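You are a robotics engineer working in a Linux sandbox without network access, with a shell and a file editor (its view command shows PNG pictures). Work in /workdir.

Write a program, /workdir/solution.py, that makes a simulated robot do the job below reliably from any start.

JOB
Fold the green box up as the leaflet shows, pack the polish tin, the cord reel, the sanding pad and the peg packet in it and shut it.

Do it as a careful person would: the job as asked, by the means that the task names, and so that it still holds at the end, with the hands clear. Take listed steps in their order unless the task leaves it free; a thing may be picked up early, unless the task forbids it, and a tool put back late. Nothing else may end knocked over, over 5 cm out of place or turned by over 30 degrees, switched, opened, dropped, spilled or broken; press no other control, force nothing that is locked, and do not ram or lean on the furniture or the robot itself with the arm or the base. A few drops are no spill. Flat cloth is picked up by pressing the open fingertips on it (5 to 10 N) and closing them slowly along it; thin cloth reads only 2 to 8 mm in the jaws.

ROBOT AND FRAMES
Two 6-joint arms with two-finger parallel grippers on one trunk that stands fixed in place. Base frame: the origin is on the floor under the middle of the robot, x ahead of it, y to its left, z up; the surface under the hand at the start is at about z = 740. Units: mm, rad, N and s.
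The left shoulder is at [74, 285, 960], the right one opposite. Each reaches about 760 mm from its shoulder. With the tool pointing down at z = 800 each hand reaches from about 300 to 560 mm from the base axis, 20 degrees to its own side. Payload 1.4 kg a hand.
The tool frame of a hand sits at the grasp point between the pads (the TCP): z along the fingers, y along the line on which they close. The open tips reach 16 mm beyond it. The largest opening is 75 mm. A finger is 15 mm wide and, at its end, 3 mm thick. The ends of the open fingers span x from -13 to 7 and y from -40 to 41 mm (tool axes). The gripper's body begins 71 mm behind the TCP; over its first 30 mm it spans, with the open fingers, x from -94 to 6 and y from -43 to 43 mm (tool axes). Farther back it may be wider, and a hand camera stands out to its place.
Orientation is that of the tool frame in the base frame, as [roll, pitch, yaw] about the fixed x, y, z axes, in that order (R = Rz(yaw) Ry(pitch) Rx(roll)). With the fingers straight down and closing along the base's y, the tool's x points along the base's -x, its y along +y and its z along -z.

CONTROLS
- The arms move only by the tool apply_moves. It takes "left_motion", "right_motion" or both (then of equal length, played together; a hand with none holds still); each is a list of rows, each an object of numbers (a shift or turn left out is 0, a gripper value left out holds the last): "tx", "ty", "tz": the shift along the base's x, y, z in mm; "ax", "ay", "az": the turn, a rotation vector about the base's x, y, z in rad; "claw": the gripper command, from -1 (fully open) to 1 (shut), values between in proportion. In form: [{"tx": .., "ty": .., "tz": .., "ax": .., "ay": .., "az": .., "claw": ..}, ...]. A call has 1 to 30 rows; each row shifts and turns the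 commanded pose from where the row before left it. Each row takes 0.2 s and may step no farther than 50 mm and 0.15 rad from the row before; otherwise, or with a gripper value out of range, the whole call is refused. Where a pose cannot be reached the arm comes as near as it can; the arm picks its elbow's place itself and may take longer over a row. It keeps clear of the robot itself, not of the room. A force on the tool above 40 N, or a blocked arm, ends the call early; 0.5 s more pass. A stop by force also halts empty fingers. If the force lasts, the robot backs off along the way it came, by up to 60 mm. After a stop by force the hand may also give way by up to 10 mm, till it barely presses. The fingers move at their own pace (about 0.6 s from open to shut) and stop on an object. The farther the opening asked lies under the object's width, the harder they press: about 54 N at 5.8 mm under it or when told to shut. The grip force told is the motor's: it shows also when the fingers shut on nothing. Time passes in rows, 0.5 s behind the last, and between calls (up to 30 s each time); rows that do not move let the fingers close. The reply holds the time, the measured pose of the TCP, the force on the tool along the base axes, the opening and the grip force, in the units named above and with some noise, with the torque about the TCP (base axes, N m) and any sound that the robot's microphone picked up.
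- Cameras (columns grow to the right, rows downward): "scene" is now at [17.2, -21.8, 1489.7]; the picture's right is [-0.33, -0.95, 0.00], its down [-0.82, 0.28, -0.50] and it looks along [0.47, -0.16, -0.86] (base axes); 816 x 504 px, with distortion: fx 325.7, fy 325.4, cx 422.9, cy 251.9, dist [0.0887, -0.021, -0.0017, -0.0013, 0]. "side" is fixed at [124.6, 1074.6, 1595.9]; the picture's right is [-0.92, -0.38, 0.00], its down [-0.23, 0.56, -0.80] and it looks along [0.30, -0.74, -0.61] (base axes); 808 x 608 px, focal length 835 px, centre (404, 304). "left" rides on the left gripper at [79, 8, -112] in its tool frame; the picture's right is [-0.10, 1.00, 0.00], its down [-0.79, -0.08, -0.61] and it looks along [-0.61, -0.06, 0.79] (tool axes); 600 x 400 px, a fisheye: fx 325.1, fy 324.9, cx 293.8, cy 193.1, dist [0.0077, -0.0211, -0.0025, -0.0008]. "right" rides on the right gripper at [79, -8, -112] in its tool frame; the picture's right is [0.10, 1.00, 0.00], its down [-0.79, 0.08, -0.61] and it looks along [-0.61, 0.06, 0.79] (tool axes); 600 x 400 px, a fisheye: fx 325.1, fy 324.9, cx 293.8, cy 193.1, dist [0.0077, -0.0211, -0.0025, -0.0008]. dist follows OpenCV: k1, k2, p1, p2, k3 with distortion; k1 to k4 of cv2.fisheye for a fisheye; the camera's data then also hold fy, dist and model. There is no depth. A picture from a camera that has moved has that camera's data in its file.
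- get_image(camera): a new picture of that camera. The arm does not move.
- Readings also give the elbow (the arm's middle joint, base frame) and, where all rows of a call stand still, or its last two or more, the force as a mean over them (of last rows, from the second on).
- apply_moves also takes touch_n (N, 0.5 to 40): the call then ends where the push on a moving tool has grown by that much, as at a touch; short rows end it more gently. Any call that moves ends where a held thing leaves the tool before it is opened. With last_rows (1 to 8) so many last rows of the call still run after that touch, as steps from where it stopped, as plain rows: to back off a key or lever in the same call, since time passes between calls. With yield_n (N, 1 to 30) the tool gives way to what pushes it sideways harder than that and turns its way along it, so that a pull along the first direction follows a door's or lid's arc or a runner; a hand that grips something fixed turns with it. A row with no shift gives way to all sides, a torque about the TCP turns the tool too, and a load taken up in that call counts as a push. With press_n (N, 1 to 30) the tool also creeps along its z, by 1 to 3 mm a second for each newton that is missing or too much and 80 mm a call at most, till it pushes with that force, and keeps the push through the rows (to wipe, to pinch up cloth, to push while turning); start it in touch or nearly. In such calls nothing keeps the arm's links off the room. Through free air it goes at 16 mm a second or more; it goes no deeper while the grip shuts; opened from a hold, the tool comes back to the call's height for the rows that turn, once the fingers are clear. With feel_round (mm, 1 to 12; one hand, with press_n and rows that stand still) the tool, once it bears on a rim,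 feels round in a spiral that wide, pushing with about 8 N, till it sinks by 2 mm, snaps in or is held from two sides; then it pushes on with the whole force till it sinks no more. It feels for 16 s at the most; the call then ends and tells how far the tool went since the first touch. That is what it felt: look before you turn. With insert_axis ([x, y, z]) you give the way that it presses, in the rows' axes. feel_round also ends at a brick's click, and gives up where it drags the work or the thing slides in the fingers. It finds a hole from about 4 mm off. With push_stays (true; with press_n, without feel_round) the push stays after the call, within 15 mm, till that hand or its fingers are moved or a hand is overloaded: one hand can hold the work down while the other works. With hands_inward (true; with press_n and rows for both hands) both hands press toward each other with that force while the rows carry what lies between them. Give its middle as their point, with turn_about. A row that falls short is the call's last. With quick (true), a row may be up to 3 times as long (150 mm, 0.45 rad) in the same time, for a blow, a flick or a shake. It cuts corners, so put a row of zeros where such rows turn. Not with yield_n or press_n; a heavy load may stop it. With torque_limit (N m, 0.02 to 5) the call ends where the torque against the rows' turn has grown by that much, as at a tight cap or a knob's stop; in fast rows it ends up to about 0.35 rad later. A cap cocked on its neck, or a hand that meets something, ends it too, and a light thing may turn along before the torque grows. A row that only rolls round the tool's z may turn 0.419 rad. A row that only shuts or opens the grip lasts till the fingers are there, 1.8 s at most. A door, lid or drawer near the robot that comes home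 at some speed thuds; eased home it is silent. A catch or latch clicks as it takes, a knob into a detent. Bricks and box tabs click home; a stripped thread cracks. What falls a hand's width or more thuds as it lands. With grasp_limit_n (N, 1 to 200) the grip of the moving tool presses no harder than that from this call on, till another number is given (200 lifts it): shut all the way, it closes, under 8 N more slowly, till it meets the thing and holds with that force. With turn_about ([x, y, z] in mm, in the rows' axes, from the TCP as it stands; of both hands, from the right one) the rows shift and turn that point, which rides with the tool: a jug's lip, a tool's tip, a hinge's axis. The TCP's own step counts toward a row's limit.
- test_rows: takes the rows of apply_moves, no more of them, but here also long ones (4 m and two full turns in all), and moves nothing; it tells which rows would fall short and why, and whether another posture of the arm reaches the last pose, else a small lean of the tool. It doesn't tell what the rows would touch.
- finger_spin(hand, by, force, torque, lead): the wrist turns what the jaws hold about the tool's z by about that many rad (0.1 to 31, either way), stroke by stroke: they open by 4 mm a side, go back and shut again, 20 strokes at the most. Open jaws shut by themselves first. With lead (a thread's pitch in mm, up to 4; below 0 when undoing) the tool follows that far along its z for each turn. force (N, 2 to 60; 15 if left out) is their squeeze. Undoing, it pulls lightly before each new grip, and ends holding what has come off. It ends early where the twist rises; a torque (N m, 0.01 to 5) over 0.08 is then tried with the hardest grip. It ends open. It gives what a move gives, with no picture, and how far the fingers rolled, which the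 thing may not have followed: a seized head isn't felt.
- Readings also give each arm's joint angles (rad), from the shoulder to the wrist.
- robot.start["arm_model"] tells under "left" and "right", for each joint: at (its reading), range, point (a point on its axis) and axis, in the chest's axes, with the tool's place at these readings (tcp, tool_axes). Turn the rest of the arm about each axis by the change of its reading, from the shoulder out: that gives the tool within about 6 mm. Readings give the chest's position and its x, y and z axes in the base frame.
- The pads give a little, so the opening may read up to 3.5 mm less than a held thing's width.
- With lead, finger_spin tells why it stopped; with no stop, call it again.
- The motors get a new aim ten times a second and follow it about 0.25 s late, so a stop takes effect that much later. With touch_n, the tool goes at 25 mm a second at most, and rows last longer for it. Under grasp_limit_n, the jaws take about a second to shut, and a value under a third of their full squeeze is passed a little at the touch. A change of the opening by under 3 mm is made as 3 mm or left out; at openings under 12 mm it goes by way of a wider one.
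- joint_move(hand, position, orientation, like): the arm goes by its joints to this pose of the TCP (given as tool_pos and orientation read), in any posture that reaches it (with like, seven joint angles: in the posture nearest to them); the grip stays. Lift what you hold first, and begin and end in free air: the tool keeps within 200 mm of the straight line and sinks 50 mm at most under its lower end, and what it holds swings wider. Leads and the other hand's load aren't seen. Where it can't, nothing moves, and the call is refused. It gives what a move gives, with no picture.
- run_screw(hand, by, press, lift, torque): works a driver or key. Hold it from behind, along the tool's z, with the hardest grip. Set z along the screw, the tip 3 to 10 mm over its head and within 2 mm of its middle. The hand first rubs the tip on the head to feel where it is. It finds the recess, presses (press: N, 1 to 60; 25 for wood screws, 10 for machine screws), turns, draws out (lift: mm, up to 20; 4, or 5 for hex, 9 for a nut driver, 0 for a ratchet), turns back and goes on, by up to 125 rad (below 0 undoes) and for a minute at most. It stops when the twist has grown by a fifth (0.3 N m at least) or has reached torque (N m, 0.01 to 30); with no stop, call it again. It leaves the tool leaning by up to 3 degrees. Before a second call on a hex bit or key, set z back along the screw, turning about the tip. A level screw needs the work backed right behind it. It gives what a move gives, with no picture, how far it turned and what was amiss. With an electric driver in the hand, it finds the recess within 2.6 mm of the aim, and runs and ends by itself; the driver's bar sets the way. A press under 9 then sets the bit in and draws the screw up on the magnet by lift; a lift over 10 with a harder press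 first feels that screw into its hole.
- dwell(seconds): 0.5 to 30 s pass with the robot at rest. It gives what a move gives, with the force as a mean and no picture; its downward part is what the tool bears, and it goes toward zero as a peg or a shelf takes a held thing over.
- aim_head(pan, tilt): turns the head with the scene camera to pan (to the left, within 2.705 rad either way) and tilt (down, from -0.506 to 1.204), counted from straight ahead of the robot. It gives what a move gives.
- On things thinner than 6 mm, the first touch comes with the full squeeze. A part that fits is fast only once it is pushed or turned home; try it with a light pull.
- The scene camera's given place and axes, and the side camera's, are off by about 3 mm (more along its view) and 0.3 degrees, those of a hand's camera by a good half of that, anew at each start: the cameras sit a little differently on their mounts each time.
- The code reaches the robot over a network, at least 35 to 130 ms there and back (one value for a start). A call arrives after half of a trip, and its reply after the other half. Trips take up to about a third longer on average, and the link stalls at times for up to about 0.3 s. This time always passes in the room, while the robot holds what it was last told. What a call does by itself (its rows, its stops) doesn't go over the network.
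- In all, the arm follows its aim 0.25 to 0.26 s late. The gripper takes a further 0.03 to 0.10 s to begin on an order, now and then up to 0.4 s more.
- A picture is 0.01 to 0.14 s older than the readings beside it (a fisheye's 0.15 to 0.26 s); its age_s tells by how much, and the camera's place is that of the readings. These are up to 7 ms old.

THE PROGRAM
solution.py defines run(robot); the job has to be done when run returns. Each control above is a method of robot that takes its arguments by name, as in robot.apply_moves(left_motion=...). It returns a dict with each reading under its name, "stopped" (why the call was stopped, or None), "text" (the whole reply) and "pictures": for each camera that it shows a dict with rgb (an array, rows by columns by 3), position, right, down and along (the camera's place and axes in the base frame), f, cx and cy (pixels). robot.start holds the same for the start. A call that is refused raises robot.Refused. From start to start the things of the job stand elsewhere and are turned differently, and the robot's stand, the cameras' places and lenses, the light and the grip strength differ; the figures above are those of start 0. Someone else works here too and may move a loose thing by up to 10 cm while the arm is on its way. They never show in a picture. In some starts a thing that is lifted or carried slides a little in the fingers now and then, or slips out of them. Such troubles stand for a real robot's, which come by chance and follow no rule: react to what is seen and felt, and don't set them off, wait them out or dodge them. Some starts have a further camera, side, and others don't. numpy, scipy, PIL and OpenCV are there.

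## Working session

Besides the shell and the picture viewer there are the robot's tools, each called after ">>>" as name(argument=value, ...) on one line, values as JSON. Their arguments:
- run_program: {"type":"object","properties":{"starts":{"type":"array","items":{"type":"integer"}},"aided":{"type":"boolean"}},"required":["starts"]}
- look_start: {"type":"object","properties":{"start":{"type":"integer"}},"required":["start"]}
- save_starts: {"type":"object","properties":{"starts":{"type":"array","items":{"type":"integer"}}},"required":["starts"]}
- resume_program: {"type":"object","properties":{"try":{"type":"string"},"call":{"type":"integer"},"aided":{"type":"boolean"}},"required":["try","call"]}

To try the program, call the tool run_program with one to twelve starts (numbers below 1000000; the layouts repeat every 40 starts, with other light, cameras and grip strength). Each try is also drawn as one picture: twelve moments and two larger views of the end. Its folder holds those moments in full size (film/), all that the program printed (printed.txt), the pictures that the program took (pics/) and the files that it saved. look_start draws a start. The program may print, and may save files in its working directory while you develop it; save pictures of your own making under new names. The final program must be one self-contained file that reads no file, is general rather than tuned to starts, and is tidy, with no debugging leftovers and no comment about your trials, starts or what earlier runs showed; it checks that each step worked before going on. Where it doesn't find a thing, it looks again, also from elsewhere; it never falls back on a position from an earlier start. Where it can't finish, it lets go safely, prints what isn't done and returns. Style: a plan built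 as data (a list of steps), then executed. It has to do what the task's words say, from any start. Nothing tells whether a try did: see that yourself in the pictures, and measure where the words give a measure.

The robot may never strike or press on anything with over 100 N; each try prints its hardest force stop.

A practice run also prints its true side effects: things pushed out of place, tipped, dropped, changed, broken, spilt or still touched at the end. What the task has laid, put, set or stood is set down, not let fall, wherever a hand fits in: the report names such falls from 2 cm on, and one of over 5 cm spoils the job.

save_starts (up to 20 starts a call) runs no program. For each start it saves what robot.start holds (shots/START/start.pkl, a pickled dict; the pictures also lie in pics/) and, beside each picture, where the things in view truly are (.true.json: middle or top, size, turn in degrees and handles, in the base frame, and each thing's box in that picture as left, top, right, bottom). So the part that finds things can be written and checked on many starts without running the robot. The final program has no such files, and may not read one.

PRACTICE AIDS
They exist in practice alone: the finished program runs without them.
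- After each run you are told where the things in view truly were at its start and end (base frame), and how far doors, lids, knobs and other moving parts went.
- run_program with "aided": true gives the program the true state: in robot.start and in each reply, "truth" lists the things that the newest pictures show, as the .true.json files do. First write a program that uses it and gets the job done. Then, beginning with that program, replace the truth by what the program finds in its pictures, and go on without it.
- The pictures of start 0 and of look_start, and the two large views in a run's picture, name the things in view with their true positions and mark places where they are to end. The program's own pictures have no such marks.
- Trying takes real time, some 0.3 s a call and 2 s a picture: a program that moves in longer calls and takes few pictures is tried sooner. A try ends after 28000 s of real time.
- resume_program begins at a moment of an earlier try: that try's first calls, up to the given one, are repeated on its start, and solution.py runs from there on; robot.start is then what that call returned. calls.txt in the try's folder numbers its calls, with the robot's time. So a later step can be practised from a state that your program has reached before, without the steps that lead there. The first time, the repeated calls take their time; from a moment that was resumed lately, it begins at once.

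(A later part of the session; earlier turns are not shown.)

```bash
cd /workdir; cat src/p5.py
```

```text
# ---------------------------------------------------------------- ways of folding

class Crease:
    """Keys in the plane square to a crease: x runs from the crease over the panel that stays, and z up."""

    def __init__(self, box, u, v, yaw, spin, pitch=0):
        self.frame, self.spin, self.pitch = box.frame @ flat(u, v, yaw), wrap(spin - yaw), pitch
        self.plane = self.frame[:3, :3] @ np.diag([1., 0, 1]) @ self.frame[:3, :3].T

    def key(self, point, tilt, opening, finger=1, push=(0, 0), pitch=0, **more):
        """A key for the fingertip that is the farther along x (finger 1) or the other (-1); tilt points the hand along x."""
        R = lean(0, tilt, self.spin) @ ry(-self.pitch - pitch)
        more.setdefault('tip', (-3, finger * np.sign(R[0, 1]) * opening / 2, 16))
        return Key(self.frame, (point[0], 0, point[1]), R, opening, (push[0], 0, push[1]), **more)

    def peg(self, outer, inner, **more):
        """A key that puts the two fingertips at two points."""
        dx, dz = np.subtract(inner, outer)
        return self.key(outer, np.degrees(np.arctan2(dz, dx)), np.hypot(dx, dz), -1, **more)

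    def suit(self, rig, hand, inset):
        """Lean the hand along the crease as little as lets it raise a flap there; gives the keys that ask most of the arm."""
        for self.pitch in (0, 8, 16, 22, 28):
            keys = [self.key((x, z), -roll, opening, push=(0, -press)) for x, z, roll, opening, press in
                    ((inset, 100, 0, 75, 0), (inset, 3, 24, 75, 20), (inset, 3, 0, 75, 22), (0, 4, 35, 3, 8))]
            if all(room(rig.aim(hand, key)) > 16 for key in keys):
                break
        return keys

    def centre_on(self, rig, hand):
        """Shift the plane's origin to the card that the hand has pinched."""
        x, y, _ = at(inv(self.frame) @ rig.tool(hand), TIP)
        self.frame = self.frame @ flat(x, y)


def stand_by(rig, *hands):
    """Take hands to the ends of the box, from where their cameras see it."""
    for hand in hands:
        rig.lift(hand)
        spin = 0.85 * INWARD[hand]
        key = Key(BENCH, (rig.box['x'] - 40, rig.box['y'] + (390 if hand == LEFT else -310), 130), lean(spin, 10, spin), 75)
        if norm(key.p - rig.last[hand].p) > 15:
            rig.go(hand, key, key.but(rows=2), step=40)


def inspect(rig, *scans):
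    stand_by(rig, *HANDS)
    rig.track(*HANDS, scans=scans)


def hold_down(rig, hand, v):
    """Pin the box to the bench with the fingertips."""
    key = Key(rig.box.frame, (0, v, 3), facing(hand, 35), 20, tip=HEEL)
    rig.hover(hand, key, 85)
    rig.go(hand, key.over(10), key.but(rows=2), key.but(push=vec(0, 0, -15), rows=3))


def hold_side(rig, hand, su, angle, v):
    """Pinch a standing side, hold it at an angle and press it on the bench; gives the keys that let it go."""
    grip, frame = Grip(hand, su, v), rig.box.frame
    grip.take(rig)
    rig.go(hand, grip.key(frame, push=15, rows=3), grip.key(frame, 3, angle, 15, rows=4))
    return [grip.key(frame, push=15, rows=2), grip.key(frame, rows=3), grip.key(frame, 40, rows=4), grip.key(frame, 40).back(120)]


def pinch_up(rig, hand, crease, length, inset, tops=(18, 24)):
    """Raise a flat flap: one fingertip pins the card inside the crease, the other works the flap up from its edge."""
    def key(roll, opening, press=22, side=0, x=None, **more):
        return crease.key((inset if x is None else x, 3), -roll, opening, push=(side, -press), **more)

    def level():
        """Stand on each fingertip in turn, to learn at which roll both bear."""
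        heights = []
        for stand in (crease.key((inset - wide, 0), 7, wide, -1, (0, -18)), key(3, wide, 18)):
            rig.go(hand, stand.but(push=np.zeros(3), rows=2), stand.but(rows=3), stand.but(rows=1))
            heights.append(at(rig.tool(hand), stand.tip)[2])
        return np.degrees((heights[0] - heights[1]) / wide) - 0.8

    def squeeze():
        rig.go(hand, key(dip, wide, 0, rows=2), key(dip, wide, rows=3))
        rig.go(hand, key(dip, wide - 9, side=3, rows=5, grip=True), grasp_limit_n=16)
        return rig.opening(hand)

    def prise(top):
        span = squeeze()
        if span > length + 4:
            rig.go(hand, *[key(roll, span - 0.15 * roll, 22 - roll / 7, rows=2, grip=True) for roll in (*np.linspace(dip, top, 5)[1:], top)], retries=0)

    def rock_shut():
        spans = [squeeze()]
        while spans[-1] > 0.6 * length and len(spans) < 10 and rig.miss(hand, key(dip, spans[-1])) @ crease.frame[:3, 0] < inset + 3:
            rig.go(hand, key(dip, spans[-1] - 4, side=2, pitch=13 * (-1) ** len(spans), rows=4, grip=True), retries=0)
            spans.append(rig.opening(hand))

    wide = min(75, length + inset + 8)
    crease.suit(rig, hand, inset)
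    rig.hover(hand, key(-4, wide), 75)
    rig.go(hand, key(-4, wide).over(10))
    dip = level()
    for stage in (*tops, None, tops[-1], None, tops[-1], None):
        with suppress(Stopped):
            prise(stage) if stage else rock_shut()
            if 1.2 < rig.opening(hand) < 0.7 * length:
                rig.go(hand, key(0, 3, 14, x=0, rows=6, grip=True), key(0, 3, 10, x=0, rows=3, grip=True), grasp_limit_n=22, retries=0)
        if 1.2 < rig.opening(hand) < 8:
            return crease.centre_on(rig, hand)
        loose = rig.last[hand].but(grip=False, opening=min(rig.opening(hand) + 12, wide), push=vec(0, 0, -8), rows=3)
        rig.go(hand, loose, loose.over(25, rows=2), key(dip, wide).over(40, rows=3), key(dip, wide).over(8), grasp_limit_n=200)
    raise Trouble('the flap has not come up')


def break_crease(rig, hand, crease, roll):
    """Bend a pinched flap beyond upright, so that it keeps standing."""
    rig.go(hand, crease.key((0, 3), 0, 14, push=(0, -8), rows=4), crease.key((0, 3), 0, 2.8, push=(0, -8), rows=4, grip=True), grasp_limit_n=200)
    rig.go(hand, crease.key((0, 4), -roll, 2.8, push=(0, -8), rows=6, grip=True))
    rig.wait(3)
    rig.go(hand, crease.key((0, 4), 0, 2.8, push=(0, -5), rows=4, grip=True))


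def raise_flap(rig, name, place, length, inset):
    """Make a flap stand up on its own; place gives its crease, as for Crease."""
    def is_up():
        crease = Crease(rig.box, *place)
        rig.go(LEFT, crease.suit(rig, LEFT, inset)[0].but(rows=3), step=40)
        rig.track(LEFT, scans=[(name, 0, 100)])
        return rig.box[name] > 35

    rig.park(RIGHT)
    if not is_up():
        crease = Crease(rig.box, *place)
        pinch_up(rig, LEFT, crease, length, inset)
        break_crease(rig, LEFT, crease, 30)
        rig.go(LEFT, crease.key((0, 3), 0, 40, push=(0, -3), rows=4), crease.key((0, 75), 0, 40))
        rig.expect({name: 65})
        if not is_up():
            raise Trouble(f'the {name} is not up')


def sweep(rig, hand, crease, tilt, radius, rest, top, presses=(), brace=0):
    """Push a standing flap far over with the shut fingers, since it springs back by over a third."""
    def key(angle, force=0, off=4.5, **more):
        normal = vec(sin(angle), cos(angle))
        point = vec(-radius * cos(angle), HALF + radius * sin(angle)) - off * normal
        return crease.key((point[0], max(point[1], 7)), brace * ramp(angle, 70, 130), 0, push=force * normal, pitch=tilt, **more)

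    def spring(angle):
        return max(0, 220 * np.radians(angle - max(60, 0.58 * angle)) / radius)

    def reached():
        x, _, z = at(inv(crease.frame) @ rig.tool(hand), TIP)
        return np.degrees(np.arctan2(z - HALF, -x) + 4.5 / np.hypot(x, z))

    rest = min(rest, 66)
    start = crease.key((-(radius + 10) * cos(rest) - 18, (radius + 10) * sin(rest) - 9), 0, 0, pitch=tilt)
    rig.hover(hand, start, 95)
    rig.go(hand, start)
    angle, bias = 90, rig.servo(hand, [key(90, 3)], mask=crease.plane, gain=1, step=8)
    for _ in range(7):
        *angles, angle = np.linspace(angle, min(reached() + 24, top), 5)[1:]
        bias = rig.servo(hand, [key(a, spring(a)) for a in (*angles, angle)], bias, passes=1, mask=crease.plane, gain=1, step=8)
        if reached() > top - 9:
            break
    for angle, force in presses:
        pressing = key(angle, force, rows=4).but(bias * (1, 1, 0))
        with suppress(Stopped):
            rig.go(hand, pressing, pressing, step=8, retries=0)
    rig.wait(3)
    rig.go(hand, *[key(a, 0.4 * spring(a)) for a in np.linspace(angle - 8, 58, 6)], key(58).over(95), step=12)


def swing_ear(rig, hand, name, su, sv, top):
    """Push an ear of a held side in, far enough that it springs back to square."""
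    def key(angle, off=7, force=0):
        T = rig.box.but({SIDE[su]: 86, name: angle}).panels()[name]
        point = at(inv(rig.box.frame) @ T, (su * 103.5, sv * 123.3, -off))
        return Key(rig.box.frame, point, facing(hand, 35), 0).but(push=T[:3, 2] * (force, force, 0))

    reached, bias = max(-80, min(rig.box[name] - 36, 60)), 0
    rig.hover(hand, key(reached), 100)
    rig.go(hand, key(reached))
    for angle in (a for a in (40, 100, top - 20, top) if a > reached):
        keys = [key(a, force=1.5) for a in np.linspace(reached, angle, 6)[1:]]
        bias, reached = rig.servo(hand, keys, bias, passes=1 + (angle == top), step=10), angle
    rig.wait(4)
    rig.go(hand, key(120), key(95, 9), key(75, 12), key(75, 12).over(100), step=15)


# ---------------------------------------------------------------- the leaflet's steps

def side_crease(su, v, spin):
    return su * 86.5, v, 90 + 90 * su, spin


def side_to_raise(rig):
    """The flat side that the left hand can best raise where the blank lies now, and its crease."""
    choices = []
    for su, v, spin in product([su for su in SIDE if su not in standing(rig)], (40, 0, -40), (-90, 90)):
        crease, (x, y, _) = Crease(rig.box, *side_crease(su, v, spin)), at(rig.box.frame, (su * 148, v, 0))
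        keys = crease.suit(rig, LEFT, 20)
        ease = min(room(rig.aim(LEFT, key)) for key in keys)
        if ease > 3 and x > rig.bench.edge(y) and all(rig.fits(LEFT, key, 0) for key in keys):
            choices.append((min(ease, 16) - 0.3 * crease.pitch - 4 * su - 0.02 * v * np.sign(spin), su, side_crease(su, v, spin), keys))
    return next(((su, place) for _, su, place, keys in sorted(choices, key=lambda choice: -choice[0]) if rig.allowed(LEFT, *keys)), None)


def raise_sides(rig, count):
    """Raise so many of the sides: the first where the blank lies, so that the box can be towed by it."""
    for y in WORK_Y + vec(0, 70, 130, 180, 180):
        if len(standing(rig)) >= count:
            return
        if standing(rig):
            place_box(rig, 0 if NEAR in standing(rig) else 157, y)
        rig.park(RIGHT)
        su, place = side_to_raise(rig) or (None, None)
        if place:
            raise_flap(rig, SIDE[su], place, 48, 20)
        elif not standing(rig):
            nudge_blank(rig)
    raise Trouble('a side is out of reach')


def set_side(rig, su):
    name, ears = SIDE[su], (FRONT_EAR[su], BACK_EAR[su])
    for harder in (0, 3):
        place_box(rig)
        hold_down(rig, LEFT, 58)
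        rig.track(RIGHT)
        sweep(rig, RIGHT, Crease(rig.box, *side_crease(su, -28, INWARD[RIGHT])), 30, 36, rig.box[name], 132,
              ((142, 10), (150, 16), (155, 22 + harder)), 18 * (su == FAR))
        rig.expect({name: 94, **dict.fromkeys(ears, -42)})
        inspect(rig, (name, 60, 105), *[(ear, -60, 10) for ear in ears])
        if rig.box[name] > 86:
            return
    raise Trouble(f'the {name} does not stay upright')


def fold_ear(rig, su, sv):
    name, top, least = (BACK_EAR[su], 165, 88) if sv > 0 else (FRONT_EAR[su], 154, 76)
    hand, holder = (LEFT, RIGHT) if sv > 0 else (RIGHT, LEFT)
    for further in (0, 6):
        place_box(rig)
        release = hold_side(rig, holder, su, 85, -55 if sv > 0 else 35)
        rig.track(hand)
        swing_ear(rig, hand, name, su, sv, top + further)
        stand_by(rig, hand)
        rig.go(holder, *release)
        rig.expect({SIDE[su]: 90, name: least + 8})
        inspect(rig, (name, -60, 115))
        if rig.box[name] > least:
            return
    raise Trouble(f'the {name} does not stay in')


def raise_front(rig):
    """Crease the inner wall, and draw the front wall up by it."""
    def key(angle, roll, force=0):
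        x, z = 48.1 * vec(-cos(angle), sin(angle)) + 6.8 * vec(-cos(angle + 10), sin(angle + 10))
        return front.key((x + HALF, z + 3.4), -roll, 2.8, push=(force * sin(angle), force * cos(angle)), rows=3, grip=True)

    if rig.box['front wall'] < 18:
        inner = Crease(rig.box, 0, -141.4, 90, 0)
        pinch_up(rig, RIGHT, inner, 47, 21, (29, 29))
        break_crease(rig, RIGHT, inner, 35)
        rig.expect({'inner wall': 84, 'wall top': 6})
        rig.track(LEFT)
        release = hold_side(rig, LEFT, NEAR, 90, 35)
        rig.track()
        front = Crease(rig.box, 0, -86.5, 90, 0)
        rig.go(RIGHT, key(20, 0, 3), key(40, 5, 3), key(60, 12, 3), key(75, 18, 3))
        rig.wait(2)
        rig.go(RIGHT, key(60, 12), key(40, 8), front.key((-26, 39), -8, 30, rows=3), front.key((-16, 105), -8, 30))
        stand_by(rig, RIGHT)
        rig.go(LEFT, *release)
        rig.expect({'front wall': 36, 'inner wall': 56})
        inspect(rig, ('front wall', 0, 70), ('inner wall', 0, 90))
    if rig.box['front wall'] < 18 or rig.box['inner wall'] < 30:
        raise Trouble('the front wall is not up')


def roll_front(rig):
    """Stand the front wall against the ears and roll the inner wall over them, with the fingers as a peg."""
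    release = hold_side(rig, LEFT, NEAR, 90, 35)
    rig.track(RIGHT)
    front = Crease(rig.box, 5, -86.5, 90, 0)
    across = np.eye(3) - np.outer(front.frame[:3, 0], front.frame[:3, 0])
    rig.hover(RIGHT, front.key((-95, 20), 55, 46, -1), 100)
    rig.go(RIGHT, front.key((-85, 20), 55, 46, -1), front.key((-45, 24), 55, 46, -1))
    bias = rig.servo(RIGHT, [front.key((-1, 30), 55, 46, -1, (5, 0))], mask=across, step=8)
    for height, inner, push, pitch in ((30, (30, 56), (5, -3), 5), (28, (32, 42), (4, -4), 12),
                                       (24, (28, 30), (3, -4), 20), (22, (19, 22), (2, -4), 28)):
        bias = rig.servo(RIGHT, [front.peg((-1, height), inner, push=push, pitch=pitch)], bias, mask=across, limit=10, step=8)
    rig.go(RIGHT, front.key((-1, 20), 0, 9, -1, (0, -8), 28, rows=5, grip=True), grasp_limit_n=20)
    rig.go(LEFT, *release)
    rig.expect({'front wall': 91, 'wall top': 57, 'inner wall': 122, FRONT_EAR[NEAR]: 90, FRONT_EAR[FAR]: 90})
    if not 6 < rig.opening(RIGHT) < 24:
        raise Trouble('the inner wall has not rolled over')
    return front


def lock_front(rig):
    """With the fingertips on the floor as a stop for the inner wall, press on the wall's top till the tabs click."""
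    def stop(v, z, push=(0, 0, 0), **more):
        return Key(rig.box.frame, (-25, v, z), lean(-90, 42), 9, push, **more)

    def press(x, tilt):
        def key(z, force=0, rows=4):
            return front.key((x, z), tilt, 0, push=(0.1 * force, -force), rows=rows)

        bias = rig.servo(RIGHT, [key(62)], passes=1, mask=LEVEL, gain=1)
        rig.go(RIGHT, key(60, rows=2).but(bias), key(54, 6).but(bias))
        if rig.miss(RIGHT, key(54))[2] < 8:
            rig.go(RIGHT, *[key(z, force).but(bias) for z, force in ((53, 12), (52, 20), (51, 27), (51, 27))])
        rig.go(RIGHT, key(54, rows=5).but(bias), key(62))

    front, heard = roll_front(rig), len(rig.sounds)
    rig.track()
    rig.go(LEFT, stop(110, 120), stop(40, 90), stop(-52, 25), step=30)
    rig.sync(LEFT)
    rig.go(LEFT, stop(-63, 16), stop(-72, 16, (0, -3, 0), rows=4), stop(-72, 8, (0, -3, -4), rows=3), stop(-72, 8, (0, -3, -15), rows=3))
    front.centre_on(rig, RIGHT)
    rig.go(RIGHT, *[front.key((0, z), 0, 28, pitch=28, tip=TIP, rows=rows) for z, rows in ((20, 4), (70, 1))], grasp_limit_n=200)
    front.spin -= 55
    rig.hover(RIGHT, front.key((2, 72), 4, 0), 72)
    for x, opening in ((2, 14), (3, 18), (1, 22), (2, 26)):
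        if len(rig.sounds) < heard + 2:
            rig.go(LEFT, rig.last[LEFT].but(opening=opening))
            press(x, 4)
    rig.go(RIGHT, front.key((-15, 90), 6, 0))
    rig.go(LEFT, stop(-66, 12, rows=4), stop(-40, 40), stop(0, 100))
    if len(rig.sounds) < heard + 2:
        rig.expect({'front wall': 52, 'wall top': 35, 'inner wall': 71})
        raise Trouble('the tabs have not clicked')
    stand_by(rig, LEFT)
    rig.hover(RIGHT, front.key((3, 70), -8, 0), 70)
    press(3, -8)
    rig.expect({'front wall': 90, 'wall top': 90, 'inner wall': 90})
    inspect(rig, ('front wall', 30, 95))
    if rig.box['front wall'] < 80:
        raise Trouble('the front wall does not stay upright')


def wing_crease(su, v):
    return su * 82, v, 90 + 90 * su, INWARD[LEFT]


def raise_lid_flap(rig, name, place, overhang=0):
    if rig.box[name] < 35:
        place_box(rig, overhang)
    raise_flap(rig, name, place, 40, 24)


def set_wing(rig, su):
    name = WING[su]
    for top in (168, 174):
        place_box(rig)
        hold_down(rig, RIGHT, 152)
        rig.track(LEFT)
        sweep(rig, LEFT, Crease(rig.box, *wing_crease(su, 250)), 25, 30, rig.box[name], top)
        rig.expect({name: 95})
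        inspect(rig, (name, 60, 115))
        if rig.box[name] > 87:
            return
    raise Trouble(f'the {name} does not stay upright')


# ---------------------------------------------------------------- packing and shutting

PLACES = {'cord reel': (41, -32), 'sanding pad': (33, 40), 'peg packet': (-28, -34), 'polish tin': (-38, 38)}


def misplaced(rig, name):
    """Whether a thing lies so far off its place that it would hinder its neighbours or the lid's wings."""
    x, y, yaw = rig.things[name]
    u, v = at(inv(rig.box.frame), (x, y, TABLE))[:2] - PLACES[name]
    return abs(u) > 7 or abs(v) > 11 or not is_round(name) and abs(wrap(yaw - rig.box['yaw'], 180)) > 14


def pack(rig, name):
    """Set a thing down in its place in the box; take it anew if it has come to lie there in any other way."""
    carried = 0
    for _ in range(6):
        rig.park(*HANDS)
        rig.track()
        find_things(rig)
        if name not in rig.things:
            raise Trouble(f'the {name} is not found')
        if carried and not misplaced(rig, name):
            return
        grasp = close_in(rig, name, [rig.box.frame @ pose(np.eye(3), (*PLACES[name], 2 * HALF))], (20, 26, 15))
        if carried and not misplaced(rig, name) or in_box(rig, rig.things[name]) and (carried > 1 or not grasp):
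            return
        if grasp:
            carry(rig, name, grasp, 72)
            carried += 1
        else:
            set_aside(rig, name, [rig.box.frame])
    raise Trouble(f'the {name} cannot be taken')


def on_lid(wall, lid, length, off=0):
    """A point of the lid in the back crease's plane, for the slopes of the back wall and the lid."""
    return vec(-48 * cos(wall) - length * cos(lid) - off * sin(lid), HALF + 48 * sin(wall) + length * sin(lid) - off * cos(lid))


def raise_lid(rig):
    """Draw the lid and the back wall up by the tuck, so that a hand can get behind them."""
    def key(angle, tilt, opening=3, depth=8, dx=0, **more):
        point = on_lid(angle, angle, 163) + depth * vec(sin(tilt), cos(tilt)) + (dx, 0)
        return back.key(point, -tilt, opening, tip=(3, 0, 16), **more)

    back = Crease(rig.box, 15, 86.5, -90, 0, 38)
    rig.hover(LEFT, key(0, 0, 44, dx=-8), 90)
    rig.go(LEFT, key(0, 0, 44, dx=-6), key(0, 0, 14, dx=-2, rows=3), key(0, 0, rows=5, grip=True), grasp_limit_n=200)
    if not 1 < rig.opening(LEFT) < 5:
        raise Trouble('the tuck is not in the fingers')
    rig.go(LEFT, *[key(angle, max(0, 0.88 * angle - 30), grip=True) for angle in (10, 20, 30, 40, 50, 60, 70, 78)], step=15)
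    rig.wait(2)
    rig.go(LEFT, key(65, 30, grip=True), key(55, 22, grip=True), key(45, 15, grip=True), key(45, 15, 40, rows=4), key(45, 15, 40, 60), step=15)
    rig.expect({'back wall': 24})


def lid_peg(back, slope):
    """One fingertip keeps the back wall upright while the other bears on the lid."""
    return back.peg((-4, 32), on_lid(90, slope, 55, 1.5), push=(2.5 * sin(slope), 2.5 * cos(slope)), rows=3)


def push_lid_over(rig):
    """From behind, push the back wall upright and the lid over the box, and hold them so."""
    def key(wall, lid, length, tilt, opening, force, **more):
        return back.key(on_lid(wall, lid, length, 3), tilt, opening, push=(force * sin(lid), force * cos(lid)), **more)

    back = Crease(rig.box, 0, 86.5, -90, 0)
    rig.go(LEFT, *[back.key(point, tilt, 0, pitch=25) for point, tilt in (((-230, 250), 20), ((-270, 120), 58), ((-250, 55), 58))], step=30)
    rig.sync(LEFT)
    rig.go(LEFT, back.key((-170, 55), 58, 0))
    slopes = ((38, 40), (45, 50), (61, 65), (68, 75), (78, 85), (85, 95))
    rig.go(LEFT, *[key(wall, lid, 145, 58, 0, 0.5) for wall, lid in slopes], step=15)
    rig.go(LEFT, key(88, 95, 90, 55, 0, 1), key(90, 95, 55, 55, 0, 1.5), key(90, 95, 55, 55, 60, 1.5, rows=5), step=15)
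    rig.go(LEFT, *[key(90, lid, 55, 55, 60, 2.5, rows=3) for lid in (110, 125)], *[lid_peg(back, slope) for slope in (140, 148, 155)], step=8)
    rig.expect({'back wall': 91, 'lid': 65})
    return back


def tuck_in(rig, held):
    """Bring the lid to where its tuck hangs just over the front wall, then press the tuck back and down behind that."""
    def key(x, z, push=(0, 0), opening=30, rows=3):
        return back.key((x, z), -58, opening, push=push, rows=rows)

    slope, back = 155, held
    rig.go(RIGHT, back.key((190, 25), -50, 0), key(225, 70, rows=1))
    for _ in range(7):
        rig.go(RIGHT, key(215, 135, rows=1))
        rig.track(RIGHT, scans=[('lid', 40, 95), ('tuck', 20, 100)])
        back, excess = Crease(rig.box, 0, 86.5, -90, 0), rig.box['back wall'] + rig.box['lid'] - 155
        if abs(excess) > 4:
            slope -= np.clip(excess, -8, 8)
            rig.go(LEFT, lid_peg(held, slope))
            continue
        edge = on_lid(90, 155 + excess, 163)
        rig.go(RIGHT, key(*edge + (39, 5)))
        rig.sync(RIGHT)
        rig.go(RIGHT, key(*edge + (22, -16)), key(*edge + (16, -24), (-2, -1)), key(157, edge[1] - 34, (-5, -1)), key(159, 70, (-5, -1)), step=8)
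        if rig.miss(RIGHT, rig.last[RIGHT])[2] > -9:
            rig.go(RIGHT, key(160.5, 56, (-5, -1)), key(160, 56, (-3, -3), 23, 4), key(161, 56, (-2, -4), 16, 4), step=8)
            return rig.go(RIGHT, key(175, 64, opening=16), key(190, 100, opening=16))
        rig.go(RIGHT, key(175, 100))
    raise Trouble('the tuck will not go in')


def shut_lid(rig):
    def flush(z, force=0):
        return back.key((169.5, z), -3, 22, push=(0, -force), rows=4)

    back = Crease(rig.box, 0, 86.5, -90, 0)
    rig.hover(RIGHT, back.key((200, 25), -50, 0), 80)
    rig.go(RIGHT, back.key((190, 25), -50, 0), back.key((176, 25), -50, 0, rows=3))
    if rig.box['back wall'] < 12:
        raise_lid(rig)
    tuck_in(rig, push_lid_over(rig))
    back = Crease(rig.box, 0, 86.5, -90, 0)
    rig.go(RIGHT, flush(100))
    rig.servo(RIGHT, [flush(78)], mask=LEVEL)
    bias = rig.last[RIGHT].p - flush(78).p
    rig.go(RIGHT, *[flush(z, force).but(bias) for z, force in ((62, 2), (53, 6), (51, 12))], step=8)
    rig.wait(2)
    rig.go(RIGHT, flush(53).but(bias), flush(120))
    hold = rig.last[LEFT].but(push=np.zeros(3), rows=1)
    rig.go(LEFT, *[hold.but(back.frame[:3, :3] @ step) for step in ((-20, 0, 20), (-50, 0, 70))])
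    rig.expect({'back wall': 88, 'lid': 92, 'tuck': 88})
    inspect(rig, ('back wall', 30, 92), ('lid', 30, 100))
    if rig.box['back wall'] + rig.box['lid'] < 174:
        raise Trouble('the lid is not shut')
```

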